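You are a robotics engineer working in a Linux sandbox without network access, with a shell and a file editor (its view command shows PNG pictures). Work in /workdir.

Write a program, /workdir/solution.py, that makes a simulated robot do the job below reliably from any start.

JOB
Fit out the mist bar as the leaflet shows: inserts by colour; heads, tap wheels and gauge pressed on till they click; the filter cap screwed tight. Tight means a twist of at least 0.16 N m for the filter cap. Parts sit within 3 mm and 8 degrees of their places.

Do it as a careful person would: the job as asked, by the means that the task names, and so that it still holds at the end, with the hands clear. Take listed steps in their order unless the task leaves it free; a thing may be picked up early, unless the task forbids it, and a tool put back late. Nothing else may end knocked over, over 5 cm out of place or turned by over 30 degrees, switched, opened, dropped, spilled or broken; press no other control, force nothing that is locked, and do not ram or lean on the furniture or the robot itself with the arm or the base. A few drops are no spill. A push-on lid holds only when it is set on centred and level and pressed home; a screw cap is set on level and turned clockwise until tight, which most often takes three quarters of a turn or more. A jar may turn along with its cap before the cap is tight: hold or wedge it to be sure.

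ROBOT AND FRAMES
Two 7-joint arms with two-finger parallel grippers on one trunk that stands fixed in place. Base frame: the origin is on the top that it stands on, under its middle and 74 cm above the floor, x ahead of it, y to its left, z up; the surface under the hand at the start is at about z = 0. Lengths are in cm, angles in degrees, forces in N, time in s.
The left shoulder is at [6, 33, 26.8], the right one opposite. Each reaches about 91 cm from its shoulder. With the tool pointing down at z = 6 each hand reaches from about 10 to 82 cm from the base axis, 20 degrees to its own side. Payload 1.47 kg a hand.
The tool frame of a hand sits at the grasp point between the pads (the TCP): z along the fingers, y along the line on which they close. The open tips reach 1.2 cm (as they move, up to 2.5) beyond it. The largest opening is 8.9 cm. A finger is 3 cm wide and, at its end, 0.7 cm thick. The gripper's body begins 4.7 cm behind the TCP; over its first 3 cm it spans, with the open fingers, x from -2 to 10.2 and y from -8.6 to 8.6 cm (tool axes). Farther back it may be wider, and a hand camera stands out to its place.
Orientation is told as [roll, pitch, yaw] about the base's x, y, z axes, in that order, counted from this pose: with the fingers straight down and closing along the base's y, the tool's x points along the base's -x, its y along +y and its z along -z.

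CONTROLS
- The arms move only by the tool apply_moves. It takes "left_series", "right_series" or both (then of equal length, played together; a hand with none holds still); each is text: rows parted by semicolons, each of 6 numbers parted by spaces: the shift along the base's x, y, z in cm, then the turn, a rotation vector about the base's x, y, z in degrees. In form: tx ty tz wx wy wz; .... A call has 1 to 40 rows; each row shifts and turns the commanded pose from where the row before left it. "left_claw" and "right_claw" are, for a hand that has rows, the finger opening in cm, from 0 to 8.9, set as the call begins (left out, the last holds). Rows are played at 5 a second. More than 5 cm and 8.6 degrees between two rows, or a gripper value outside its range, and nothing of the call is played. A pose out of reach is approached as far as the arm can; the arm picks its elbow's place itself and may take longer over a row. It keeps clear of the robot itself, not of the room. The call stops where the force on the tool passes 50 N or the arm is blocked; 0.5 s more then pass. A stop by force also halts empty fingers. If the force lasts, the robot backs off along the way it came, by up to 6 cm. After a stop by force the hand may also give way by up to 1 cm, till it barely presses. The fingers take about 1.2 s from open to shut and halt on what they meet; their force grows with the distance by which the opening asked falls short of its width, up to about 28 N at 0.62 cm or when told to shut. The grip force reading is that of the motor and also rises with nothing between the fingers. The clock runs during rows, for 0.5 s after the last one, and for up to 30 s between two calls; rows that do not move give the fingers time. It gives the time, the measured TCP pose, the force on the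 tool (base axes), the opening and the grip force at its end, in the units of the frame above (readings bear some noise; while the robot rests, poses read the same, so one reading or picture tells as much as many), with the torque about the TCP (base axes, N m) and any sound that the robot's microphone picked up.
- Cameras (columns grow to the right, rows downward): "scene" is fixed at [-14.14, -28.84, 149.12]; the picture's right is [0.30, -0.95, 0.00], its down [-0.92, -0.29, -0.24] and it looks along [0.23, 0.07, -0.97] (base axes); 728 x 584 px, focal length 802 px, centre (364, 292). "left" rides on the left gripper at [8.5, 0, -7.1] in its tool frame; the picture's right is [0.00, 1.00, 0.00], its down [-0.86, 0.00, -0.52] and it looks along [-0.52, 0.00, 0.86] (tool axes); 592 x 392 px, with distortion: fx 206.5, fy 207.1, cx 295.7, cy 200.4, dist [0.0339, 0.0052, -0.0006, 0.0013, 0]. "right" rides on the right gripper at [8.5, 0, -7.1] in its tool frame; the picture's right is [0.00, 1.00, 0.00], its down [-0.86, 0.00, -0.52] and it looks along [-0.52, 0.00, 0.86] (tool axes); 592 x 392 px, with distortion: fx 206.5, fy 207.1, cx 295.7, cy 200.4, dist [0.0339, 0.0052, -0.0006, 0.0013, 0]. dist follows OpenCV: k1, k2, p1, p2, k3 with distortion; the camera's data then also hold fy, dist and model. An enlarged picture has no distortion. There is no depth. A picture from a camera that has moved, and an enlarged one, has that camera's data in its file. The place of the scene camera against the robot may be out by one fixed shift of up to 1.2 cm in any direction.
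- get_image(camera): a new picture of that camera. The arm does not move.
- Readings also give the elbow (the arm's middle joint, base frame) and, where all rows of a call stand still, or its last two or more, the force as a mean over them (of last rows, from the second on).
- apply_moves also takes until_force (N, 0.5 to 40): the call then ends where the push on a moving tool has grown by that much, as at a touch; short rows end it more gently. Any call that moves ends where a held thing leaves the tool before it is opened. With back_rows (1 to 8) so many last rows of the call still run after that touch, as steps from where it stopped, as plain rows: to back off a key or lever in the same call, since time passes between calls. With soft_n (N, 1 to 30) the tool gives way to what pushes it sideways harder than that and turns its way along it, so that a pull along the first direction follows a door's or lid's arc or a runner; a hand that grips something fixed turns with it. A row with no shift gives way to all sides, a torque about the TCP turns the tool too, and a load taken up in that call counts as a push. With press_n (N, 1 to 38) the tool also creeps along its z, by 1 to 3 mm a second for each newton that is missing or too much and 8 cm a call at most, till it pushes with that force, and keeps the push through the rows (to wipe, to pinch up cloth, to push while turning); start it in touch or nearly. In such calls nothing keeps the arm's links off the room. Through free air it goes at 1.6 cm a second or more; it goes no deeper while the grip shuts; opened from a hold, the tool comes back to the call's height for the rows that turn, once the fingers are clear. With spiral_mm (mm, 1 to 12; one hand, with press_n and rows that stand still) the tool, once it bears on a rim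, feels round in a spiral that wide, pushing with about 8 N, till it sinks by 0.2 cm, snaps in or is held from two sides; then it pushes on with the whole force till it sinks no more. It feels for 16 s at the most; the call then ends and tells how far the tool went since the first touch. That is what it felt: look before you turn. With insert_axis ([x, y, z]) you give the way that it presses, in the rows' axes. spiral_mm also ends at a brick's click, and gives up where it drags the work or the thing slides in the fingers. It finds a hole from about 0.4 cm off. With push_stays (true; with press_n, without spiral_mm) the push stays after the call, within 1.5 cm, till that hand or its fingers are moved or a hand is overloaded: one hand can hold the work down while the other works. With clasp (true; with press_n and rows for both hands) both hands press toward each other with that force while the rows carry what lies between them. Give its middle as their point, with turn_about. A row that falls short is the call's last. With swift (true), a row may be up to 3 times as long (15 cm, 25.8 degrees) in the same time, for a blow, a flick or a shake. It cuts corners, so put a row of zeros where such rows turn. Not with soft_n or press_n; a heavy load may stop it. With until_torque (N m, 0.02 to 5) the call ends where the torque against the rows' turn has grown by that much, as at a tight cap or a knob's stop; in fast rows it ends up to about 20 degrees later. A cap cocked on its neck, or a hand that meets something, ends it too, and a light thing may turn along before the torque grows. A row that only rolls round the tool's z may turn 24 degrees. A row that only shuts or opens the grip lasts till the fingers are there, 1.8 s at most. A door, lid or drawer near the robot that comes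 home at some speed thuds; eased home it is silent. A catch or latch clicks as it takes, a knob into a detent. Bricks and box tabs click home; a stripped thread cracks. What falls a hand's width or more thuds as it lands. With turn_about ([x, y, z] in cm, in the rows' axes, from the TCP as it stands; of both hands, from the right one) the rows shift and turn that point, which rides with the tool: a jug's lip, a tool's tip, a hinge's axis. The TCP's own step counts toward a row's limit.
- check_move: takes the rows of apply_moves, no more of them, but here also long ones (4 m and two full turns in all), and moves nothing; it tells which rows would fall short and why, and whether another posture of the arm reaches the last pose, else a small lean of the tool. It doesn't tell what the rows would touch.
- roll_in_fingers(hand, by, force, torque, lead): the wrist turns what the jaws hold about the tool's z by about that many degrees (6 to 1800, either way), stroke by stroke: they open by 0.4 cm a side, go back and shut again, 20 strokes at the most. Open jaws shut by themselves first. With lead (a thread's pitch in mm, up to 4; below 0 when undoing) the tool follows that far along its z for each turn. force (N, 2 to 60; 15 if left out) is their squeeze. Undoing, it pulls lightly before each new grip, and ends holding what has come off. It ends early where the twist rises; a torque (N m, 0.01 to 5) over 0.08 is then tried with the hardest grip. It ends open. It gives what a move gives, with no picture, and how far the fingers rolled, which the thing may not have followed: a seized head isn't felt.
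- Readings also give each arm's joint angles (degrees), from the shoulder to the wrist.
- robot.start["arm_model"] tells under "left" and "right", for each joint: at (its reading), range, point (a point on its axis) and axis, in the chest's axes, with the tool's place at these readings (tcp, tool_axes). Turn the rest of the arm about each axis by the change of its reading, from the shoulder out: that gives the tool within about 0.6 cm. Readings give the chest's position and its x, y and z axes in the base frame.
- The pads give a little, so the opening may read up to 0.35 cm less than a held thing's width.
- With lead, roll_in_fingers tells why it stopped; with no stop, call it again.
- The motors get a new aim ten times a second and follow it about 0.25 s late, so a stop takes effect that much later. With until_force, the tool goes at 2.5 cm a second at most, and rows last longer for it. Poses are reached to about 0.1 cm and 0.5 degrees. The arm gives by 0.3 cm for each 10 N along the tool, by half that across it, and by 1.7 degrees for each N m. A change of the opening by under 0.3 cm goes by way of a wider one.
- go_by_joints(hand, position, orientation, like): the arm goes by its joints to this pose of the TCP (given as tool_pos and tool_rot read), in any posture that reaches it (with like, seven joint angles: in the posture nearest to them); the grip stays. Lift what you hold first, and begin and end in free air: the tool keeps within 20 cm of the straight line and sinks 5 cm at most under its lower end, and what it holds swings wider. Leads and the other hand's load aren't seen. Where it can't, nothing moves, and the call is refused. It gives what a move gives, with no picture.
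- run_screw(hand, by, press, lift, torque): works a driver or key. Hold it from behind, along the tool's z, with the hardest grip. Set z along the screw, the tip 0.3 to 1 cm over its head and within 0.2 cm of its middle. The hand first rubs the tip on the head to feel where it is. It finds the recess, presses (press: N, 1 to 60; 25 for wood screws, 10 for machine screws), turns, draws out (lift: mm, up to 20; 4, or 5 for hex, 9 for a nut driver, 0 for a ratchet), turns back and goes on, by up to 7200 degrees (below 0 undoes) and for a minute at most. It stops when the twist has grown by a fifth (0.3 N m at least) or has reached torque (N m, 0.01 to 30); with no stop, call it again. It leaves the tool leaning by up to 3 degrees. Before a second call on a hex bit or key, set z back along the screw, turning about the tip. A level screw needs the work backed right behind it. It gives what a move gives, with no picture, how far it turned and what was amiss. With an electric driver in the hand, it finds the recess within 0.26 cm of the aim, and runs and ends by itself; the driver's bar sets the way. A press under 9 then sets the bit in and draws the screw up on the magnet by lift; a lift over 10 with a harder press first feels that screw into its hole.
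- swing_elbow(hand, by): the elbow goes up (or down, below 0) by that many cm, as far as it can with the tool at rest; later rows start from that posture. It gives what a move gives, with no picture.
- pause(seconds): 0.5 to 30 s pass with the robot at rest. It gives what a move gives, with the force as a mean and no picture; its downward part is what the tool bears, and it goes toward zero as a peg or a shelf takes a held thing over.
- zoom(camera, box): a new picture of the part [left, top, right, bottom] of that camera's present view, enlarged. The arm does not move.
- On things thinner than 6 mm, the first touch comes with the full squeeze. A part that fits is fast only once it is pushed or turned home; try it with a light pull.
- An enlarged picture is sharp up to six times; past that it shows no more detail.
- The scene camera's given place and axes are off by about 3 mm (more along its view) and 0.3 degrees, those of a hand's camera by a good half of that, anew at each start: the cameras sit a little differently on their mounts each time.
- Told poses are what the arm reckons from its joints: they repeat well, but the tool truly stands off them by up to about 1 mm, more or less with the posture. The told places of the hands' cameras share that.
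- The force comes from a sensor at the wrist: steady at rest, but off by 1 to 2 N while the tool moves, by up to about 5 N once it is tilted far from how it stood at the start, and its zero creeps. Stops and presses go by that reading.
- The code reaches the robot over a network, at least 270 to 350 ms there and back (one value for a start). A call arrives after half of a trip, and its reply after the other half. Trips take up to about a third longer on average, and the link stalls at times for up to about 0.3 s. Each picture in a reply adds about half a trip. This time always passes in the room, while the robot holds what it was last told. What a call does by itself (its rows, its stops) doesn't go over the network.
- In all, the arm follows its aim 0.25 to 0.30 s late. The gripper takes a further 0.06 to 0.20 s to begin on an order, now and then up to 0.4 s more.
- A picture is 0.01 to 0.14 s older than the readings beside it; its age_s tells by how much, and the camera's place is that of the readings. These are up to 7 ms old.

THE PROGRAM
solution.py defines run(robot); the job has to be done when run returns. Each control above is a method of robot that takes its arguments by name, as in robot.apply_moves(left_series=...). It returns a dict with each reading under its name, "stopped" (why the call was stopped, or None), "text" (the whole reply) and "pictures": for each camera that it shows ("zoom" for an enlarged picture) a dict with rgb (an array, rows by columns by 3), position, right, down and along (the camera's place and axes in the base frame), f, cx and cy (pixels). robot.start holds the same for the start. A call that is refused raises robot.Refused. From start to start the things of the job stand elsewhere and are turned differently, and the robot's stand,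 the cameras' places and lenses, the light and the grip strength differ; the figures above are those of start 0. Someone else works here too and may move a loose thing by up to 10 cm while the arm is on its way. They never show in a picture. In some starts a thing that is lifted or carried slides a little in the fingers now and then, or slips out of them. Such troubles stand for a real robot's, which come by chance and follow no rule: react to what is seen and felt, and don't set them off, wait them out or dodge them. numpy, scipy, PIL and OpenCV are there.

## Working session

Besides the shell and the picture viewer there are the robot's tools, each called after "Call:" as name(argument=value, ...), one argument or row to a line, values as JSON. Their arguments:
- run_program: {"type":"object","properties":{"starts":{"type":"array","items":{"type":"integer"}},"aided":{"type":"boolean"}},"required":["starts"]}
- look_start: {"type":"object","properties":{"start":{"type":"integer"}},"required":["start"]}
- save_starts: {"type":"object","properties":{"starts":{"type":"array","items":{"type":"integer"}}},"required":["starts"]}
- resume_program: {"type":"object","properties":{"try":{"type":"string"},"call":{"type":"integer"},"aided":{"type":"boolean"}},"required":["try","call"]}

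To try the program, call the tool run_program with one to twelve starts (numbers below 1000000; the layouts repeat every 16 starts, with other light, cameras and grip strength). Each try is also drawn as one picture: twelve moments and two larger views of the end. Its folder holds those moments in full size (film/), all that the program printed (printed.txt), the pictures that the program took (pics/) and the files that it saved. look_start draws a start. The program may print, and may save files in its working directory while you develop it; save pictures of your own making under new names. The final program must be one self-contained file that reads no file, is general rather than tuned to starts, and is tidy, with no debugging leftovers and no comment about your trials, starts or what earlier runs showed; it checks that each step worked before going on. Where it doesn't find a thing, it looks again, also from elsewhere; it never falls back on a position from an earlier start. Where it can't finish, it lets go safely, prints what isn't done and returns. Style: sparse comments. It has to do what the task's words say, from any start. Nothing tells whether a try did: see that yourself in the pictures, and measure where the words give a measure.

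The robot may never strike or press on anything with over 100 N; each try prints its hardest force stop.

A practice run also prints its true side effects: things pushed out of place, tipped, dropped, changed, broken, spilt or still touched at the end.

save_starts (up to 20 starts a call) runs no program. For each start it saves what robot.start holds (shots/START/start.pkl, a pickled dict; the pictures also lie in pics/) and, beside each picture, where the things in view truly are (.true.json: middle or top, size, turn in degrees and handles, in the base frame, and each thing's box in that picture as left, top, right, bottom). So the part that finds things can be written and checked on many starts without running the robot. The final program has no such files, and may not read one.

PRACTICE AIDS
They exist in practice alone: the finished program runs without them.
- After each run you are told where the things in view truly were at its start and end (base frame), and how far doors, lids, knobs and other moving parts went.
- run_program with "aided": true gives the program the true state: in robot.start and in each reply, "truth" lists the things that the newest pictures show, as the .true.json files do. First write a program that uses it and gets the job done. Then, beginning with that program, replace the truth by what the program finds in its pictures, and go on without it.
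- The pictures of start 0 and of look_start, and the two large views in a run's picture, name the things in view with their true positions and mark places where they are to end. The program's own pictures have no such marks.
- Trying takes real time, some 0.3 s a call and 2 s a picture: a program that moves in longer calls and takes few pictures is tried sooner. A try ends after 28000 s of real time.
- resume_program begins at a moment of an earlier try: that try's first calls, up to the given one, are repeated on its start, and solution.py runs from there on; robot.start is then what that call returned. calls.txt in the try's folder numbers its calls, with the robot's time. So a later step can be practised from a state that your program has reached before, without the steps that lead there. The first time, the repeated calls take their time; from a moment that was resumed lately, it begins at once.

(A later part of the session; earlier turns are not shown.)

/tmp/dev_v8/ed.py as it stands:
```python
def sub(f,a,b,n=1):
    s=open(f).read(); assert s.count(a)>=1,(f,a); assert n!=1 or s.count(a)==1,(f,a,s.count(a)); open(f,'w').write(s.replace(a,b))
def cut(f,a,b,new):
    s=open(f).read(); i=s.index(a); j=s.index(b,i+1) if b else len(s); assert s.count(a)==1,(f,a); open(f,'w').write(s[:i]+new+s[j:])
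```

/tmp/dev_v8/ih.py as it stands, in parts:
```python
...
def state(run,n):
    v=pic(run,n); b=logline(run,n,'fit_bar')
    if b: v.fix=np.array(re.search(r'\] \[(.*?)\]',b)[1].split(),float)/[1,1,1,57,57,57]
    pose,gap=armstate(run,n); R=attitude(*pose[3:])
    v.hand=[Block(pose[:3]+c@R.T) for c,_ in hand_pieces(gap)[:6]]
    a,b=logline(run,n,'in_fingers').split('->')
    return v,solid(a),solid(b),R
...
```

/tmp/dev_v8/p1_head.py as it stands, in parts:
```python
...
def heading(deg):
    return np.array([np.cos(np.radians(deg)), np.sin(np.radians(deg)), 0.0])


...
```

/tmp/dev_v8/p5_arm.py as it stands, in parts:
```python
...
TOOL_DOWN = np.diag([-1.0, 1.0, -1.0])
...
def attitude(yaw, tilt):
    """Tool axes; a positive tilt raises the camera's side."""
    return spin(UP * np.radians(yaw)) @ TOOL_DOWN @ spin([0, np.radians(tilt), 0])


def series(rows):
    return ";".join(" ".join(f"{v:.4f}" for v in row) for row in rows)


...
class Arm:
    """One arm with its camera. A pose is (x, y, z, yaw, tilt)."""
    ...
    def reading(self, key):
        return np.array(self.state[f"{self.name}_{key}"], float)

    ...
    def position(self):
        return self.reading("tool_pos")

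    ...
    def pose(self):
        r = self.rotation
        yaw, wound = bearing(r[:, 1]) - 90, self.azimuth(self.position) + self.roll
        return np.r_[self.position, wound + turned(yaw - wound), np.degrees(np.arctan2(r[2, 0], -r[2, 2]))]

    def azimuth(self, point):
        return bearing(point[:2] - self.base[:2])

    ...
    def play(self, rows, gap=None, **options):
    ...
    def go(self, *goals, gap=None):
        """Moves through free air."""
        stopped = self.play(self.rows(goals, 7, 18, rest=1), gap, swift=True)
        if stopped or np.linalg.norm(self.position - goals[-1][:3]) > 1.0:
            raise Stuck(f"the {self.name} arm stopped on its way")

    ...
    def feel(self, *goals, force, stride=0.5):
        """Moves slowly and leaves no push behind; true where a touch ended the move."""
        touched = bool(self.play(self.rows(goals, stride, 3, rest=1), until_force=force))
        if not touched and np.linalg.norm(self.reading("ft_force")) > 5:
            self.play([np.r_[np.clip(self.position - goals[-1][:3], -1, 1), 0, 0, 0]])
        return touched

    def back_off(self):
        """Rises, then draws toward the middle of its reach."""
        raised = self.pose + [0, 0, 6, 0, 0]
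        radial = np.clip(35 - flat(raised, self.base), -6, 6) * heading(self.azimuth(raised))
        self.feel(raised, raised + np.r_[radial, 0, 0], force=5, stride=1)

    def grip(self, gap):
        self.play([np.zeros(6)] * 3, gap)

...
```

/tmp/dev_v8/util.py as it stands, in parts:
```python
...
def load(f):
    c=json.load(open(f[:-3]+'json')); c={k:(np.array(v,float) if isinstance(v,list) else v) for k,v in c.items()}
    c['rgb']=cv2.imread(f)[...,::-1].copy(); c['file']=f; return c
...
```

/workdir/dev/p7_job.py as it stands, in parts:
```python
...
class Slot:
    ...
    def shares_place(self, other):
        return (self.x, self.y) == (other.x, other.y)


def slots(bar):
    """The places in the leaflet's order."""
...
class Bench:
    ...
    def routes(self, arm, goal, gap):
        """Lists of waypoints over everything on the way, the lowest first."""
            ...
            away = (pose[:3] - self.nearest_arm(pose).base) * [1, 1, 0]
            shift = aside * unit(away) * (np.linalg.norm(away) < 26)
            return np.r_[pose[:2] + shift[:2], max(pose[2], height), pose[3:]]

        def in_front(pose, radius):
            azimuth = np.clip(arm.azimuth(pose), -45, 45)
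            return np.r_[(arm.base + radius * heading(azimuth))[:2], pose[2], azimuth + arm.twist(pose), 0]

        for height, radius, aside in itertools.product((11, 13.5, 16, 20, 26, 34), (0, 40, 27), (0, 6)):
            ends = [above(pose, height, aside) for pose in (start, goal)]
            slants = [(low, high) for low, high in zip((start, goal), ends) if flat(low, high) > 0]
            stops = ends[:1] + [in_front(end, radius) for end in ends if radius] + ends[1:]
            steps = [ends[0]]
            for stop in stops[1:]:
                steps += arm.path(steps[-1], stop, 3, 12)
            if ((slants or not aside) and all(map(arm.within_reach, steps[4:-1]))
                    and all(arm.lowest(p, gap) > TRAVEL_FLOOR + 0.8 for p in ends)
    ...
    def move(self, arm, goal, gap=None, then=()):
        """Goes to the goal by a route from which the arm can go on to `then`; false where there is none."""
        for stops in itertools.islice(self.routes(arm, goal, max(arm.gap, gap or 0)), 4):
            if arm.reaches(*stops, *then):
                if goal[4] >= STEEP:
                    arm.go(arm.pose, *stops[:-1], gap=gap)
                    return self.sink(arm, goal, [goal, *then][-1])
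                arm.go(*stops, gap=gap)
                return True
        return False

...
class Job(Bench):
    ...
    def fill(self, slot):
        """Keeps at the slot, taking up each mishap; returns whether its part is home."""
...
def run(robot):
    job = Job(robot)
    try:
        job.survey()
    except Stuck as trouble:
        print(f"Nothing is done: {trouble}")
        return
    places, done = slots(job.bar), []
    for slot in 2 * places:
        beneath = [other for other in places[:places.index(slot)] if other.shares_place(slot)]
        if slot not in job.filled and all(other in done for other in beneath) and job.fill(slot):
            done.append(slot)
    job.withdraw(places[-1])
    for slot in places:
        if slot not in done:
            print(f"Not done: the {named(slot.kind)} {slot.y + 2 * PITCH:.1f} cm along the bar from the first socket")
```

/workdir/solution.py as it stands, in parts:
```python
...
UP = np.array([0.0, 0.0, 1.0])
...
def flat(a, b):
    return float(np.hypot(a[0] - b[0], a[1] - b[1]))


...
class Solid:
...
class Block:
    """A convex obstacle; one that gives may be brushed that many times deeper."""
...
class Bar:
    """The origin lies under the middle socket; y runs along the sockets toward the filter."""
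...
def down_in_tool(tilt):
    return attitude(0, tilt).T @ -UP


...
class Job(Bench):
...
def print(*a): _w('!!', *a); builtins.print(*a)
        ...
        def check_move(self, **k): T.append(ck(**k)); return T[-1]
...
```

```bash
cd /workdir; cat dev/mocks.sh; ls dev; cat dev/dbg.py | head -80; cat dev/build.sh
```

```text
# runs mocks on a frozen copy: mocks.sh "layout numbers" | mocks.sh "random seeds" r
D=/tmp/mk3; mkdir -p $D; cp /workdir/solution.py $D/sol.py; sed 's#/workdir/solution.py#/tmp/mk3/sol.py#' /workdir/dev/mock.py > $D/mock.py
if [ "$2" = r ]; then echo $1 | tr ' ' '\n' | xargs -P2 -I{} sh -c "RAND={} python3 $D/mock.py \$(({} % 16)) 2>&1 | uniq | tail -12 > $D/r{}.txt"
else echo $1 | tr ' ' '\n' | xargs -P2 -I{} sh -c "python3 $D/mock.py {} 2>&1 | uniq | tail -12 > $D/l{}.txt"; fi
base.py
build.sh
dbg.py
dims.py
e1.py
e10.py
e11.py
e12.py
e2.py
e3.py
e4.py
e5.py
e6.py
e7.py
e8.py
e9.py
ed.py
ent.py
ex.sh
fk.py
ids.py
ih.py
lg.sh
lib.py
mkworld.py
mkworld2.py
mock.py
mock_extra.py
mockall.sh
mocks.sh
mont.py
p1_head.py
p2_shapes.py
p3_view.py
p4_scene.py
p5_arm.py
p6_grasp.py
p7_job.py
show.py
t_cal.py
t_cap.py
t_cap2.py
t_cl.py
t_cl2.py
t_cl3.py
t_cl4.py
t_col.py
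t_det.py
t_dims.py
t_disc.py
t_ex.py
t_fk.py
t_fp.py
t_g.py
t_g2.py
t_g3.py
t_gv.py
t_ih.py
t_job.py
t_leaf.py
t_lf2.py
t_loc.py
t_ov.py
t_plan.py
t_probe.py
t_rt.py
t_sl.py
t_st.py
t_sv.py
t_sv2.py
t_tilts.py
t_tone.py
t_ws.py
truth.py
util.py
worlds


import builtins, traceback, time as _t
_log = open('log.txt', 'w')
def _f(v):
    if isinstance(v, Solid): return f"<{v.kind} {_f(v.centre)} l{v.lean:.1f} h{bearing(v.axis):.0f} s{v.score:.2f}>"
    if isinstance(v, Bar): return f"<bar {_f(v.origin[:2])} {v.yaw:.2f}>"
    if isinstance(v, Grasp): return f"<{v.arm.name} {_f(v.pose)} gap{v.gap:.1f} fin{v.final_tilt} e{v.edge} room{v.room:.2f} held{_f(v.held.centre)}>"
    if isinstance(v, Slot): return f"<{v.kind} y{v.y:.1f}>"
    if isinstance(v, Arm): return v.name[0].upper()
    if isinstance(v, (View, Job)): return ''
    if isinstance(v, (np.ndarray, list, tuple)): return '[' + ' '.join(_f(x) for x in v) + ']'
    if isinstance(v, (float, np.floating)): return f"{v:.2f}"
    return str(v)
def _w(*a): builtins.print(*a, file=_log, flush=True)
def print(*a): _w('!!', *a); builtins.print(*a)
def _trace(owner, name, after=None):
    f = getattr(owner, name) if owner else globals()[name]
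    def g(*a, **k):
        r = f(*a, **k)
        _w(name, *(after(r, *a) if after else [_f(x) for x in a] + ['->', _f(r)]))
        return r
    setattr(owner, name, g) if owner else globals().__setitem__(name, g)
_n = [0]; _call = Arm.call; _pic = Arm.picture; _reach = Arm.reaches
def _c(s, control, **k):
    r = _call(s, control, **k); _n[0] += 1; st = s.state
    ex = [l[:110] for l in st['text'].split('\n') if l and not l.startswith(('left_', 'right_', 'left j', 'right j', 'chest', 'clock'))]
    _w(f"  #{_n[0]} {st['clock']} {_f(s)} {_f(s.pose)} F{st[s.name+'_ft_force']} g{s.gap:.2f} j{[round(j) for j in st[s.name+'_joint angles'][:5]]}", {a: b for a, b in k.items() if 'series' not in a and a != 'swift'} or '', ex or '')
    return r
def _p(s, *a):
    _n[0] += 1; _w(f"  #{_n[0]} pic"); return _pic(s, *a)
def _r(s, *a):
    _n[0] += 1; ck = s.robot.check_move; T = []
    class P:
        def check_move(self, **k): T.append(ck(**k)); return T[-1]
    rb, s.robot = s.robot, P()
    try: r = _reach(s, *a)
    finally: s.robot = rb
    if not r: _w(f"  #{_n[0]} check {_f(s)} {_f(a)}", T[0]['text'][20:170])
    return r
Arm.call = _c; Arm.picture = _p; Arm.reaches = _r
_trace(Job, 'survey', lambda r, j: [_f(j.bar), _f(j.loose), _f([a.fix * [1, 1, 1, 57, 57, 57] for a in j.arms])])
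for _k in ('examine', 'pick', 'fit', 'press', 'search', 'rake', 'retake', 'glance'): _trace(Job, _k)
_trace(None, 'locate', lambda r, g, v: [_f(g), len(v), '->', _f(r)])
_trace(None, 'in_fingers', lambda r, g, *a: [_f(g), '->', _f(r)])
_trace(Job, 'measure_held', lambda r, j, a, v: [_f(a.held), f'tilt {level_tilt(a.held, 0):.1f}'])
_trace(None, 'fit_bar', lambda r, *a: [_f(r), _f(a[1][0].fix * [1, 1, 1, 57, 57, 57])])
_trace(None, 'hollowness', lambda r, *a: [_f(r)])
_run = run
def run(robot):
    try: _run(robot)
    except Exception: _w(traceback.format_exc()); raise
cd /workdir/dev; cat p[1-8]_*.py > ../solution.py; [ "$1" = final ] || cat dbg.py >> ../solution.py; cd /tmp; python3 -c "exec(open('/workdir/solution.py').read())"
```

```bash
cd /workdir; grep -v " check " runs/030_start152/log.txt | awk '/#247/{f=1} f{print; c++} c>40{exit}' | cut -c1-330; echo ------; grep -v " check " runs/030_start136/log.txt | awk '/#269/{f=1} f{print; c++} c>25{exit}' | cut -c1-330; grep -n "survey" runs/030_start152/log.txt | cut -c1-1500
```

```text
  #247 431.9 R [16.97 -34.59 3.81 183.80 -29.80] F[0.3, 0.1, 0.6] g1.20 j[4, -22, -8, 174, -7] {'right_claw': 0.0} 
pick  <red [14.74 -34.73 1.50] l0.0 h-70 s1.00> <red y8.8> [] -> <right [16.89 -34.61 3.83 183.67 -30.00] gap2.8 fin-30 e2 room0.05 held[-0.70 0.00 3.10]>
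!! there is no free spot to set a part down
!! there is no free spot to set a part down
!! there is no free spot to set a part down
!! there is no free spot to set a part down
  #412 500.9 R [16.98 -34.57 4.59 183.80 -29.80] F[0.6, 0.3, 0.3] g1.20 j[4, -24, -8, 174, -7] {'until_force': 5} ["right hand out of reach, approached as far as the arm can: row 2 (row 2: the arm would meet the robot's body; "]
  #417 503.6 R [16.98 -34.57 4.59 183.80 -29.80] F[0.6, 0.3, 0.4] g1.20 j[4, -24, -8, 174, -7] {'until_force': 5} ["right hand out of reach, approached as far as the arm can: row 1 (row 1: the arm would meet the robot's body; "]
  #422 506.2 R [16.98 -34.57 4.59 183.80 -29.80] F[0.7, 0.5, 0.3] g1.20 j[4, -24, -8, 174, -7] {'until_force': 5} ["right hand out of reach, approached as far as the arm can: row 1 (row 1: the arm would meet the robot's body; "]
!! the right arm cannot get out of the way
!! there is no free spot to set a part down
!! there is no free spot to set a part down
  #507 541.0 R [16.98 -34.57 4.59 183.80 -29.80] F[0.6, 0.5, 0.2] g1.20 j[4, -24, -8, 174, -7] {'until_force': 5} ["right hand out of reach, approached as far as the arm can: row 1 (row 1: the arm would meet the robot's body; "]
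  #512 543.7 R [16.98 -34.57 4.59 183.80 -29.80] F[0.3, 0.5, 0.3] g1.20 j[4, -24, -8, 174, -7] {'until_force': 5} ["right hand out of reach, approached as far as the arm can: row 1 (row 1: the arm would meet the robot's body; "]
  #517 546.5 R [16.98 -34.57 4.59 183.80 -29.80] F[0.6, 0.6, 0.3] g1.20 j[4, -24, -8, 174, -7] {'until_force': 5} ["right hand out of reach, approached as far as the arm can: row 1 (row 1: the arm would meet the robot's body; "]
!! the right arm cannot get out of the way
!! there is no free spot to set a part down
!! there is no free spot to set a part down
!! there is no free spot to set a part down
!! there is no free spot to set a part down
!! there is no free spot to set a part down
!! there is no free spot to set a part down
  #762 647.2 R [16.98 -34.57 4.59 183.80 -29.80] F[0.2, 0.8, 0.3] g1.20 j[4, -24, -8, 174, -7] {'until_force': 5} ["right hand out of reach, approached as far as the arm can: row 1 (row 1: the arm would meet the robot's body; "]
  #767 650.0 R [16.98 -34.57 4.59 183.80 -29.80] F[0.3, 0.7, 0.2] g1.20 j[4, -24, -8, 174, -7] {'until_force': 5} ["right hand out of reach, approached as far as the arm can: row 1 (row 1: the arm would meet the robot's body; "]
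  #772 652.8 R [16.98 -34.57 4.59 183.80 -29.80] F[0.3, 0.5, 0.2] g1.20 j[4, -24, -8, 174, -7] {'until_force': 5} ["right hand out of reach, approached as far as the arm can: row 1 (row 1: the arm would meet the robot's body; "]
!! the right arm cannot get out of the way
!! there is no free spot to set a part down
!! there is no free spot to set a part down
  #857 689.8 R [16.98 -34.57 4.59 183.80 -29.80] F[0.3, 0.6, 0.2] g1.20 j[4, -24, -8, 174, -7] {'until_force': 5} ["right hand out of reach, approached as far as the arm can: row 1 (row 1: the arm would meet the robot's body; "]
  #862 692.5 R [16.98 -34.57 4.59 183.80 -29.80] F[0.4, 0.7, 0.1] g1.20 j[4, -24, -8, 174, -7] {'until_force': 5} ["right hand out of reach, approached as far as the arm can: row 1 (row 1: the arm would meet the robot's body; "]
  #867 695.1 R [16.98 -34.57 4.59 183.80 -29.80] F[0.3, 0.8, 0.2] g1.20 j[4, -24, -8, 174, -7] {'until_force': 5} ["right hand out of reach, approached as far as the arm can: row 1 (row 1: the arm would meet the robot's body; "]
!! the right arm cannot get out of the way
!! there is no free spot to set a part down
!! there is no free spot to set a part down
!! there is no free spot to set a part down
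!! there is no free spot to set a part down
!! there is no free spot to set a part down
!! there is no free spot to set a part down
  #1112 800.6 R [16.98 -34.57 4.59 183.80 -29.80] F[0.2, 0.5, 0.3] g1.20 j[4, -24, -8, 174, -7] {'until_force': 5} ["right hand out of reach, approached as far as the arm can: row 1 (row 1: the arm would meet the robot's body; "]
  #1117 803.2 R [16.98 -34.57 4.59 183.80 -29.80] F[0.2, 0.6, 0.3] g1.20 j[4, -24, -8, 174, -7] {'until_force': 5} ["right hand out of reach, approached as far as the arm can: row 1 (row 1: the arm would meet the robot's body; "]
  #1122 805.9 R [16.98 -34.57 4.59 183.80 -29.80] F[0.2, 0.6, 0.2] g1.20 j[4, -24, -8, 174, -7] {'until_force': 5} ["right hand out of reach, approached as far as the arm can: row 1 (row 1: the arm would meet the robot's body; "]
------
  #269 470.7 R [16.64 -35.49 3.75 154.60 -29.60] F[0.2, 0.8, -0.4] g1.20 j[-35, -23, 20, 175, 13] {'right_claw': 0.0} 
pick  <red [14.70 -34.62 1.50] l0.0 h3 s0.98> <red y8.8> [] -> <right [16.65 -35.54 3.83 154.58 -30.00] gap2.8 fin-30 e2 room-0.15 held[-0.70 0.00 3.10]>
!! there is no free spot to set a part down
!! there is no free spot to set a part down
!! there is no free spot to set a part down
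!! there is no free spot to set a part down
  #434 537.6 R [16.69 -35.52 4.50 154.65 -29.70] F[0.1, 1.0, -0.3] g1.20 j[-35, -25, 20, 174, 13] {'until_force': 5} ["right hand out of reach, approached as far as the arm can: row 2 (row 2: the arm would meet the robot's body; "]
  #439 540.1 R [16.69 -35.52 4.49 154.65 -29.70] F[0.1, 0.9, -0.4] g1.20 j[-35, -25, 20, 174, 13] {'until_force': 5} ["right hand out of reach, approached as far as the arm can: row 1 (row 1: the arm would meet the robot's body; "]
  #444 542.8 R [16.69 -35.52 4.49 154.65 -29.70] F[0.1, 0.8, -0.4] g1.20 j[-35, -25, 20, 174, 13] {'until_force': 5} ["right hand out of reach, approached as far as the arm can: row 1 (row 1: the arm would meet the robot's body; "]
!! the right arm cannot get out of the way
!! there is no free spot to set a part down
!! there is no free spot to set a part down
  #529 577.0 R [16.69 -35.52 4.49 154.65 -29.70] F[0.1, 1.0, -0.5] g1.20 j[-35, -25, 20, 174, 13] {'until_force': 5} ["right hand out of reach, approached as far as the arm can: row 1 (row 1: the arm would meet the robot's body; "]
  #534 579.5 R [16.69 -35.52 4.49 154.65 -29.70] F[0.2, 1.1, -0.7] g1.20 j[-35, -25, 20, 174, 13] {'until_force': 5} ["right hand out of reach, approached as far as the arm can: row 1 (row 1: the arm would meet the robot's body; "]
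  #539 582.1 R [16.69 -35.52 4.49 154.65 -29.70] F[0.1, 1.1, -0.6] g1.20 j[-35, -25, 20, 174, 13] {'until_force': 5} ["right hand out of reach, approached as far as the arm can: row 1 (row 1: the arm would meet the robot's body; "]
!! the right arm cannot get out of the way
!! there is no free spot to set a part down
!! there is no free spot to set a part down
!! there is no free spot to set a part down
!! there is no free spot to set a part down
!! there is no free spot to set a part down
!! there is no free spot to set a part down
  #784 679.7 R [16.69 -35.52 4.49 154.65 -29.70] F[0.3, 0.7, -0.3] g1.20 j[-35, -25, 20, 174, 13] {'until_force': 5} ["right hand out of reach, approached as far as the arm can: row 1 (row 1: the arm would meet the robot's body; "]
  #789 682.3 R [16.69 -35.52 4.49 154.65 -29.70] F[0.4, 0.9, -0.2] g1.20 j[-35, -25, 20, 174, 13] {'until_force': 5} ["right hand out of reach, approached as far as the arm can: row 1 (row 1: the arm would meet the robot's body; "]
  #794 684.8 R [16.69 -35.52 4.49 154.65 -29.70] F[0.2, 0.7, -0.4] g1.20 j[-35, -25, 20, 174, 13] {'until_force': 5} ["right hand out of reach, approached as far as the arm can: row 1 (row 1: the arm would meet the robot's body; "]
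!! the right arm cannot get out of the way
37:survey <bar [43.44 -4.72] 0.68> [<red [14.72 -34.75 1.62] l0.3 h-109 s0.95> <wheel [17.98 42.62 0.87] l0.1 h-137 s0.91> <yellow [25.34 -28.79 2.38] l0.6 h22 s0.91> <red [31.82 -30.81 2.45] l0.1 h91 s0.90> <gauge [38.87 24.44 2.31] l0.4 h-106 s0.90> <screen [21.04 7.03 2.35] l1.5 h3 s0.87> <cap [12.64 19.77 1.68] l0.2 h-16 s0.86> <wheel [47.19 41.13 1.72] l0.1 h143 s0.84> <wheel [38.86 37.45 1.76] l0.2 h77 s0.81> <wheel [29.81 6.70 1.18] l0.1 h-95 s0.79> <blue [31.97 -9.36 1.83] l0.7 h71 s0.79> <blue [26.33 -45.28 1.60] l0.1 h62 s0.78> <head [19.59 -23.52 2.80] l0.5 h-174 s0.77> <head [12.55 -25.37 2.73] l0.3 h3 s0.76> <wheel [38.27 48.54 0.82] l0.4 h-99 s0.73> <head [22.71 -1.13 2.99] l0.5 h-173 s0.71> <head [27.68 -7.10 3.00] l0.1 h-152 s0.65> <head [30.11 -37.82 3.67] l0.4 h-132 s0.65>] [[0.02 -0.15 0.25 0.14 -0.11 0.12] [0.30 -0.02 0.03 -0.01 -0.12 -0.01]]
```

```bash
cd /workdir; cat dev/mock.py | head -150; ls dev/worlds | head -30
```

```text
import sys,pickle,os,time,copy
os.chdir('/tmp'); exec(open('/workdir/solution.py').read())
k=int(sys.argv[1]); SLIP=float(sys.argv[2]) if len(sys.argv)>2 else 0; rng=np.random.default_rng(int(sys.argv[3]) if len(sys.argv)>3 else 0)
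_log=open(f'/tmp/mock{k}.txt','w')
Wd=pickle.load(open(f'/workdir/dev/worlds/{k}.pkl','rb')); BAR=Bar(*Wd['bar']); W=[Solid(*p,1.0) for p in Wd['parts']]; DONE=[]
class Mock:
    class Refused(Exception): pass
    def __init__(s):
        s.start=pickle.load(open(f'/workdir/shots/{k}/start.pkl','rb')); s.st={a:b for a,b in s.start.items() if a!='pictures'}; s.pics=0
        s.A={n:Arm(s,n) for n in ('left','right')}; s.held={n:None for n in s.A}
        for n,a in s.A.items(): a.state=s.st
        s.wound={n:a.pose[3] for n,a in s.A.items()}
    def put(s,n,p,R):
        a=s.A[n]; s.st[n+'_tool_pos']=list(p); s.st[n+'_tool_rot']=list(Rotation.from_matrix(R@TOOL_DOWN).as_euler('xyz',degrees=True))
        s.wound[n]+=turned(bearing(R[:,1])-90-s.wound[n]); tw=s.wound[n]-a.azimuth(p)
        if not 0<tw<360: print('TWIST',tw)
        s.st[n+'_elbow']=list(a.base+50*UP); s.st[n+'_joint angles']=[0]*6+[(tw-180)*a.side]
        if s.held[n]:
            w,h=s.held[n]; c=h.moved(R,p); w.centre,w.axis=c.centre,c.axis
    def drop(s,n,far=0):
        w,_=s.held[n]; s.held[n]=None
        on=BAR.blocks()[1].distance(w.centre*[1,1,0])<0
        if on and not far: DONE.append(w); return
        if far:
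            while True:
                c=w.centre+rng.normal(0,far,3); far+=.3
                if all(b.distance(c*[1,1,0])>3 for b in BAR.blocks()+find_leaflet()+find_cloth()) and all(flat(c,q.centre)>4 for q in W if q is not w): break
            w.centre=c; w.axis=[UP,heading(rng.uniform(0,360)),-UP if w.kind in ('wheel','cap','gauge') else UP][rng.integers(3)]
        w.axis=UP*np.sign(w.axis[2]) if abs(w.axis[2])>.7 else heading(bearing(w.axis)); w.centre[2]=w.depth
        if w.kind in INSERTS+('screen',) and w.axis[2]<0: w.axis=-w.axis
    def apply_moves(s,**o):
        n='left' if 'left_series' in o else 'right'; a=s.A[n]; rows=np.array([r.split() for r in o[n+'_series'].split(';')],float); text=''; stop=None
        f=3 if o.get('swift') else 1
        assert len(rows)<=40 and np.linalg.norm(rows[:,:3],axis=1).max()<=5*f and all(np.linalg.norm(r[3:])<=(8.6*f if r[:5].any() else 24*f) for r in rows),rows
        if n+'_claw' in o:
            g=o[n+'_claw']
            if s.held[n] and g>a.gap: s.drop(n)
            elif g<a.gap and not s.held[n]:
                for w in W:
                    if w.distance(a.position+a.rotation[:,2]*1.8)<1.0 and g<2*w.shape.radius<a.gap: s.held[n]=(w,w.moved(a.rotation.T,-a.position@a.rotation)); g=2*w.shape.radius-.1; DONE[:]=[d for d in DONE if d is not w]; break
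            s.st[n+'_finger_gap']=g
        for r in rows:
            s.st['clock']+=max(.2,np.linalg.norm(r[:3])/2.5 if 'until_force' in o else 0)
            s.put(n,a.position+r[:3],spin(np.radians(r[3:]))@a.rotation)
            if s.held[n]:
                w=s.held[n][0]; on=BAR.blocks()[1].distance(w.centre*[1,1,0])<0; fl=(5.3 if w.kind=='cap' else 3) if on else 0
                if r[2]<-.01 and w.centre[2]-w.depth<fl:
                    s.put(n,a.position+UP*(fl-w.centre[2]+w.depth),a.rotation); stop='touch'; text='heard: snap'*int(on and w.kind in ('wheel','head','gauge')); break
                if o.get('swift') and rng.random()<SLIP: print('SLIP',w.kind); s.drop(n,2); s.st[n+'_finger_gap']=0; stop='left the tool'; break
            elif 'until_force' in o and a.gap<.3 and r[2]<0:
                tops=[w.centre[2]+w.depth for w in DONE if flat(w.centre,a.position)<1]
                if tops and a.position[2]-2.44<max(tops): s.put(n,a.position+UP*(max(tops)+2.44-a.position[2]),a.rotation); stop='touch'; break
            if o.get('swift'):
                c=a.clearance(a.pose,a.gap,[w for w in W if not s.held[n] or w is not s.held[n][0]]+BAR.blocks()+find_leaflet()+find_cloth())
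                if c<-.15: print('NEAR',n,a.pose.round(1),round(c,2))
        s.st['clock']=round(s.st['clock']+.9,1)
        return dict(copy.deepcopy(s.st),stopped=stop,text=text)
    def roll_in_fingers(s,hand,**o):
        a=s.A[hand]
        if s.held[hand]: s.put(hand,a.position-UP*.7,a.rotation); s.drop(hand)
        s.st[hand+'_finger_gap']=7.2; s.st['clock']+=30
        return dict(copy.deepcopy(s.st),stopped=None,text='stopped: the twist at the wrist rose to the torque asked for')
    def go_by_joints(s,**o): return dict(copy.deepcopy(s.st),stopped=None,text='')
    def check_move(s,**o): return dict(text='')
    def zoom(s,camera,box):
        a=s.A[camera]; ax=a.mount_axes@a.rotation.T; z=592/(box[2]-box[0]); s.pics+=1; s.st['clock']+=.5
        return dict(pictures=dict(zoom=dict(rgb=np.zeros((392,592,3),'u1'),f=a.lens.f[0]*z,cx=(a.lens.c[0]-box[0])*z,cy=(a.lens.c[1]-box[1])*z,position=a.position+a.rotation@a.mount,right=ax[0],down=ax[1],along=ax[2])))
def cp(w,score=.9): return Solid(w.kind,w.centre.copy(),w.axis.copy(),score)
def sees(v,w): return v.inside(v.project(w.centre),10)
find_bar=lambda v:BAR; fit_bar=lambda *a,**k:(BAR,1.0)
_L=[Block(c) for c in Wd['leaf']]; _C=[Block(r-UP,r+2*UP,0.5*(r+r.mean(0))+9*UP,give=4) for c in Wd['cloth'] for q in [c[:len(c)//3]+UP] for r in [q-1.1*unit(q-q.mean(0))]]
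find_leaflet=lambda *a:_L; find_cloth=lambda *a:_C
def find_parts(views,*a): return [cp(w) for w in W if w not in DONE and w.centre[2]<4 and any(sees(v,w) for v in views)]
def match(s,views,span): return cp(s,-1 if not sees(views[0],s) else float(any(w.kind==s.kind and flat(w.centre,s.centre)<1 for w in W)))
locate=lambda s,v:fit_solid(s,v)
def fit_solid(s,views,*a,**k):
    w=min((w for w in W if w.kind==s.kind),key=lambda w:np.linalg.norm(w.centre-s.centre))
    return cp(w) if np.linalg.norm(w.centre-s.centre)<1.2 else cp(s,0.1)
hollowness=lambda s,v,h:None if h==0 else 0; roughness=lambda v,p:np.zeros(len(p))
if os.path.exists('/workdir/dev/mock_extra.py'): exec(open('/workdir/dev/mock_extra.py').read())
t0=time.time(); m=Mock(); run(m)
print(f'layout {k}: fitted {len(DONE)} calls {_n[0]} pics {m.pics} clock {m.st["clock"]:.0f} cpu {time.time()-t0:.0f}')
0.pkl
1.pkl
10.pkl
11.pkl
12.pkl
13.pkl
14.pkl
15.pkl
2.pkl
3.pkl
4.pkl
5.pkl
6.pkl
7.pkl
8.pkl
9.pkl
```

```bash
cd /workdir; cp solution.py /tmp/solution_debug_030.py; cat dev/p1_head.py dev/p2_shapes.py dev/p3_view.py dev/p4_scene.py dev/p5_arm.py > solution.py; cat >> solution.py <<'EOF'

def run(robot):
    arm = Arm(robot, "right")
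    arm.play(arm.rows([np.r_[arm.position[:2], 36, arm.pose[3:]]], 4, 8))
    arm.go(np.array([35, -35, 25, 183.0, 0]), np.array([18.32, -34.52, 21.71, 183.44, -24.9]))
    def ck(name, *goals, stride=7):
        rows = arm.rows([np.array(g, float) for g in goals], stride, 18)
        print(name, robot.check_move(right_series=series(rows))["text"][:140].replace("\n", " "))
    try:
        arm.go(np.array([22.6, -35.4, 11, 183.8, -30]), np.array([16.97, -34.59, 7.0, 183.8, -30]), gap=2.8)
    except Stuck as e:
        print(e, arm.state["text"][:300])
    print(arm.pose, arm.reading("joint angles"))
    arm.feel(np.array([16.97, -34.59, 3.8, 183.8, -30]), force=4)
    print(arm.pose, arm.reading("joint angles"))
    p = arm.pose
    ck("open up", p + [0, 0, 9.7, 0, 0])
    ck("open up fine", p + [0, 0, 9.7, 0, 0], stride=0.5)
    arm.grip(0)
    print(arm.pose, arm.gap)
    p = arm.pose
    out = np.r_[heading(arm.azimuth(p))[:2], 0, 0, 0]
    up = np.array([0, 0, 1.0, 0, 0])
    for a in (0, 1, 2, 3, 4, 6):
        ck(f"slant {a}", p + a * out + 9.7 * up)
        ck(f"slant {a} fine", p + a * out + 9.7 * up, stride=0.5)
    for a in (0.3, 0.6, 1, 1.5):
        ck(f"step {a}", p + a * out + a * up, p + a * out + 9.7 * up)
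        ck(f"step {a} fine", p + a * out + a * up, p + a * out + 9.7 * up, stride=0.5)
EOF
head -5 runs/030_start152/calls.txt | cut -c1-200
```

```text
1 1.0 s apply_moves
2 2.8 s apply_moves
3 3.2 s check_move
4 5.9 s apply_moves
5 10.2 s go_by_joints
```

Call:
resume_program(
  try="030_start152",
  call=1,
)

```text
start 152: the program crashed; ended at 1 s after 0 calls; force stops 0; side effects: none; picture: runs/031_start152/film.png
truly, at the start (base frame, cm): mist bar middle [41.8, 0.5, 2.8], turned -89.0 degrees; red flow insert middle [14.8, -34.8, 1.5], turned -4.0 degrees; blue flow insert middle [32.1, -9.4, 1.5], turned 4.0 degrees; yellow flow insert middle [25.5, -28.8, 2.4], turned 85.0 degrees; blue flow insert middle [26.5, -45.3, 1.5], turned 24.0 degrees; red flow insert middle [32.0, -30.8, 2.4], turned -70.0 degrees; filter screen middle [21.0, 7.1, 2.1], turned -3.0 degrees; mist head middle [30.3, -37.8, 3.6], turned -112.0 degrees; tap wheel middle [38.2, 48.6, 0.9], turned -115.0 degrees; mist head middle [22.7, -1.1, 2.7], turned 114.0 degrees; tap wheel middle [47.0, 41.2, 1.8], turned -6.0 degrees; mist head middle [27.6, -7.1, 2.7], turned -132.0 degrees; tap wheel middle [17.8, 42.7, 0.9], turned -35.0 degrees; mist head middle [19.8, -23.5, 2.7], turned 179.0 degrees; tap wheel middle [38.7, 37.5, 1.8], turned -82.0 degrees; mist head middle [12.7, -25.4, 2.7], turned -146.0 degrees
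truly, at the end (base frame, cm): mist bar middle [41.8, 0.5, 2.8], turned -89.0 degrees; red flow insert middle [14.8, -34.8, 1.5], turned -4.0 degrees; blue flow insert middle [32.1, -9.4, 1.5], turned 4.0 degrees; yellow flow insert middle [25.5, -28.8, 2.4], turned 85.0 degrees; blue flow insert middle [26.5, -45.3, 1.5], turned 24.0 degrees; red flow insert middle [32.0, -30.8, 2.4], turned -70.0 degrees; filter screen middle [21.0, 7.1, 2.1], turned -3.0 degrees; mist head middle [30.3, -37.8, 3.6], turned -112.0 degrees; tap wheel middle [38.2, 48.6, 0.9], turned -115.0 degrees; mist head middle [22.7, -1.1, 2.7], turned 114.0 degrees; tap wheel middle [47.0, 41.2, 1.8], turned -6.0 degrees; mist head middle [27.6, -7.1, 2.7], turned -132.0 degrees; tap wheel middle [17.8, 42.7, 0.9], turned -35.0 degrees; mist head middle [19.8, -23.5, 2.7], turned 179.0 degrees; tap wheel middle [38.7, 37.5, 1.8], turned -82.0 degrees; mist head middle [12.7, -25.4, 2.7], turned -146.0 degrees
Traceback (most recent call last):
  File "solution.py", line 1036, in run
    arm = Arm(robot, "right")
  File "solution.py", line 841, in __init__
    self.lens = View(robot.start["pictures"][name])
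                     ~~~~~~~~~~~~~~~~~~~~~~~^^^^^^
KeyError: 'right'
```

```bash
cd /workdir; sed -i 's/^    arm = Arm(robot, "right")/    robot.start["pictures"] = robot.get_image(camera="right")["pictures"]\n    arm = Arm(robot, "right")/' solution.py
```

```text
(no output)
```

Call:
resume_program(
  try="030_start152",
  call=1,
)

```text
start 152: the program ran to its end; ended at 22 s after 28 calls; force stops 0; side effects: mb insert0 is still touched; picture: runs/032_start152/film.png
truly, at the start (base frame, cm): mist bar middle [41.8, 0.5, 2.8], turned -89.0 degrees; red flow insert middle [14.8, -34.8, 1.5], turned -4.0 degrees; blue flow insert middle [32.1, -9.4, 1.5], turned 4.0 degrees; yellow flow insert middle [25.5, -28.8, 2.4], turned 85.0 degrees; blue flow insert middle [26.5, -45.3, 1.5], turned 24.0 degrees; red flow insert middle [32.0, -30.8, 2.4], turned -70.0 degrees; filter screen middle [21.0, 7.1, 2.1], turned -3.0 degrees; mist head middle [30.3, -37.8, 3.6], turned -112.0 degrees; tap wheel middle [38.2, 48.6, 0.9], turned -115.0 degrees; mist head middle [22.7, -1.1, 2.7], turned 114.0 degrees; tap wheel middle [47.0, 41.2, 1.8], turned -6.0 degrees; mist head middle [27.6, -7.1, 2.7], turned -132.0 degrees; tap wheel middle [17.8, 42.7, 0.9], turned -35.0 degrees; mist head middle [19.8, -23.5, 2.7], turned 179.0 degrees; tap wheel middle [38.7, 37.5, 1.8], turned -82.0 degrees; mist head middle [12.7, -25.4, 2.7], turned -146.0 degrees
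truly, at the end (base frame, cm): mist bar middle [41.8, 0.5, 2.8], turned -89.0 degrees; red flow insert middle [14.8, -34.8, 1.5], turned -4.0 degrees; blue flow insert middle [32.1, -9.4, 1.5], turned 4.0 degrees; yellow flow insert middle [25.5, -28.8, 2.4], turned 85.0 degrees; red flow insert middle [32.0, -30.8, 2.4], turned -70.0 degrees; filter screen middle [21.0, 7.1, 2.1], turned -3.0 degrees; mist head middle [30.3, -37.8, 3.6], turned -112.0 degrees; tap wheel middle [38.2, 48.6, 0.9], turned -115.0 degrees; mist head middle [22.7, -1.1, 2.7], turned 114.0 degrees; tap wheel middle [47.0, 41.2, 1.8], turned -6.0 degrees; mist head middle [27.6, -7.1, 2.7], turned -132.0 degrees; tap wheel middle [17.8, 42.7, 0.9], turned -35.0 degrees; mist head middle [19.8, -23.5, 2.7], turned 179.0 degrees; tap wheel middle [38.7, 37.5, 1.8], turned -82.0 degrees; mist head middle [12.7, -25.4, 2.7], turned -146.0 degrees; tap wheel middle [29.8, 6.8, 0.9], turned 42.0 degrees
[ 17.01       -34.54         6.97       183.75015111 -30.10003786] [-140.7   40.7  130.4  171.2  -29.6   74.7   19.6]
[ 16.93 -34.7    3.84 183.7  -30.1 ] [-148.    26.4  137.7  173.4  -23.7   60.7   11.7]
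open up right hand would fall short: row 1, 2 (row 1: the arm would meet the robot's body; short by 4.4 cm and 0.0 degrees; another posture of the a
open up fine right hand would fall short: row 2, 3, 4, 5, 6, 7, 8, 9, 10, 11, 12, 13, 14, 15, 16, 17, 18, 19, 20 (row 2: the arm would meet the robot's b
[ 16.94 -34.69   3.85 183.8  -30.1 ] 1.2
slant 0 right hand would fall short: row 1, 2 (row 1: the arm would meet the robot's body; short by 4.2 cm and 0.0 degrees; another posture of the a
slant 0 fine right hand would fall short: row 3, 4, 5, 6, 7, 8, 9, 10, 11, 12, 13, 14, 15, 16, 17, 18, 19, 20 (row 3: the arm would meet the robot's body
slant 1 every row is in reach
slant 1 fine every row is in reach
slant 2 every row is in reach
slant 2 fine every row is in reach
slant 3 every row is in reach
slant 3 fine every row is in reach
slant 4 every row is in reach
slant 4 fine every row is in reach
slant 6 every row is in reach
slant 6 fine every row is in reach
step 0.3 every row is in reach
step 0.3 fine every row is in reach
step 0.6 every row is in reach
step 0.6 fine every row is in reach
step 1 every row is in reach
step 1 fine every row is in reach
step 1.5 every row is in reach
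step 1.5 fine every row is in reach
```

```bash
cd /workdir/dev; cat > /tmp/e.py <<'EOF'
from ed import sub
sub('p7_job.py', "(0, 40, 27), (0, 6)):", "(0, 40, 27), (0, 1.5, 6)):")
sub('p7_job.py', "max(arm.gap, gap or 0)), 4):", "max(arm.gap, gap or 0)), 6):")
sub('p7_job.py', '''    places, done = slots(job.bar), []
    for slot in 2 * places:
        beneath = [other for other in places[:places.index(slot)] if other.shares_place(slot)]
        if slot not in job.filled and all(other in done for other in beneath) and job.fill(slot):
            done.append(slot)
''', '''    places, done, setbacks = slots(job.bar), [], 0
    for slot in 2 * places:
        beneath = [other for other in places[:places.index(slot)] if other.shares_place(slot)]
        if setbacks < 3 and slot not in job.filled and all(other in done for other in beneath):
            setbacks += 1
            if job.fill(slot):
                done.append(slot)
                setbacks = 0
''')
sub('p5_arm.py', '''        """Rises, then draws toward the middle of its reach."""
        raised = self.pose + [0, 0, 6, 0, 0]
        radial = np.clip(35 - flat(raised, self.base), -6, 6) * heading(self.azimuth(raised))
        self.feel(raised, raised + np.r_[radial, 0, 0], force=5, stride=1)
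''', '''        """Rises at a steep slant, then draws further toward the middle of its reach."""
        raised = self.pose + [0, 0, 6, 0, 0]
        radial = np.r_[np.clip(35 - flat(raised, self.base), -6, 6) * heading(self.azimuth(raised)), 0, 0]
        self.feel(raised + radial / 5, raised + radial, force=5, stride=1)
''')
EOF
PYTHONPATH=. python3 /tmp/e.py; sh build.sh final; cat > /tmp/t_r.py <<'EOF'
import pickle,re
exec(open('/workdir/solution.py').read())
class R: start=pickle.load(open('/workdir/shots/8/start.pkl','rb'))
j=Job(R); a=j.arms[1]
Wd=pickle.load(open('/workdir/dev/worlds/8.pkl','rb')); j.bar=Bar(*Wd['bar'])
j.furniture=[Block(c) for c in Wd['leaf']]
for run_,pose in (('030_start152',[16.97,-34.59,3.81,183.8,-29.8]),('030_start136',[16.64,-35.49,3.75,154.6,-29.6])):
    line=[l for l in open(f'/workdir/runs/{run_}/log.txt') if l.startswith('survey')][0]
    P=[Solid(k,np.array(c.split(),float),UP,.9) for k,c in re.findall(r'<(\w+) \[([^\]]*)\] l',line)]
    j.loose=[p for p in P if flat(p.centre,np.array([14.7,-34.7]))>1]
    a.state=dict(a.state); Rm=attitude(*pose[3:])
    a.state['right_tool_pos']=pose[:3]; a.state['right_tool_rot']=list(Rotation.from_matrix(Rm@TOOL_DOWN).as_euler('xyz',degrees=True))
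    a.state['right_joint angles']=[0]*6+[0]; a.state['right_finger_gap']=1.2
    a.held=Solid('red',np.array([-.7,0,3.1]),-down_in_tool(-30))
    print(a.pose.round(1))
    for s in itertools.islice(j.routes(a,np.array([36.17,-25.46,5.9,194.04,-30]),1.2),6): print([list(x.round(1)) for x in s][:2])
EOF
python3 /tmp/t_r.py | sed 's/np.float64//g'
```

```text
[ 17.  -34.6   3.8 183.8 -29.8]
[[(17.0), (-34.6), (13.5), (183.8), (-29.8)], [(36.2), (-25.5), (13.5), (194.0), (-30.0)]]
[[(18.5), (-34.8), (13.5), (183.8), (-29.8)], [(36.2), (-25.5), (13.5), (194.0), (-30.0)]]
[[(17.0), (-34.6), (13.5), (183.8), (-29.8)], [(45.6), (-38.7), (13.5), (183.8), (0.0)]]
[[(18.5), (-34.8), (13.5), (183.8), (-29.8)], [(45.6), (-38.7), (13.5), (183.8), (0.0)]]
[[(17.0), (-34.6), (13.5), (183.8), (-29.8)], [(32.7), (-36.9), (13.5), (183.8), (0.0)]]
[[(18.5), (-34.8), (13.5), (183.8), (-29.8)], [(32.7), (-36.9), (13.5), (183.8), (0.0)]]
[ 16.6 -35.5   3.8 154.6 -29.6]
[[(16.6), (-35.5), (13.5), (154.6), (-29.6)], [(36.2), (-25.5), (13.5), (194.0), (-30.0)]]
[[(18.1), (-35.8), (13.5), (154.6), (-29.6)], [(36.2), (-25.5), (13.5), (194.0), (-30.0)]]
[[(16.6), (-35.5), (13.5), (154.6), (-29.6)], [(44.9), (-42.1), (13.5), (154.6), (0.0)]]
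[[(18.1), (-35.8), (13.5), (154.6), (-29.6)], [(44.9), (-42.1), (13.5), (154.6), (0.0)]]
[[(16.6), (-35.5), (13.5), (154.6), (-29.6)], [(32.3), (-39.1), (13.5), (154.6), (0.0)]]
[[(18.1), (-35.8), (13.5), (154.6), (-29.6)], [(32.3), (-39.1), (13.5), (154.6), (0.0)]]
```

```bash
cd /workdir; cp solution.py /tmp/solution_final_v9.py; rm -rf /tmp/dev_v9; cp -r dev /tmp/dev_v9; awk 'length>120' solution.py | wc -l; grep -c "" solution.py; grep -n "open(\|log.txt\|traceback" solution.py; tail -22 solution.py; python3 -m pyflakes solution.py 2>&1 | head
```

```text
0
1732
                self.park(arm)


def run(robot):
    job = Job(robot)
    try:
        job.survey()
    except Stuck as trouble:
        print(f"Nothing is done: {trouble}")
        return
    places, done, setbacks = slots(job.bar), [], 0
    for slot in 2 * places:
        beneath = [other for other in places[:places.index(slot)] if other.shares_place(slot)]
        if setbacks < 3 and slot not in job.filled and all(other in done for other in beneath):
            setbacks += 1
            if job.fill(slot):
                done.append(slot)
                setbacks = 0
    job.withdraw(places[-1])
    for slot in places:
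        if slot not in done:
            print(f"Not done: the {named(slot.kind)} {slot.y + 2 * PITCH:.1f} cm along the bar from the first socket")
python3.13: No module named pyflakes
```

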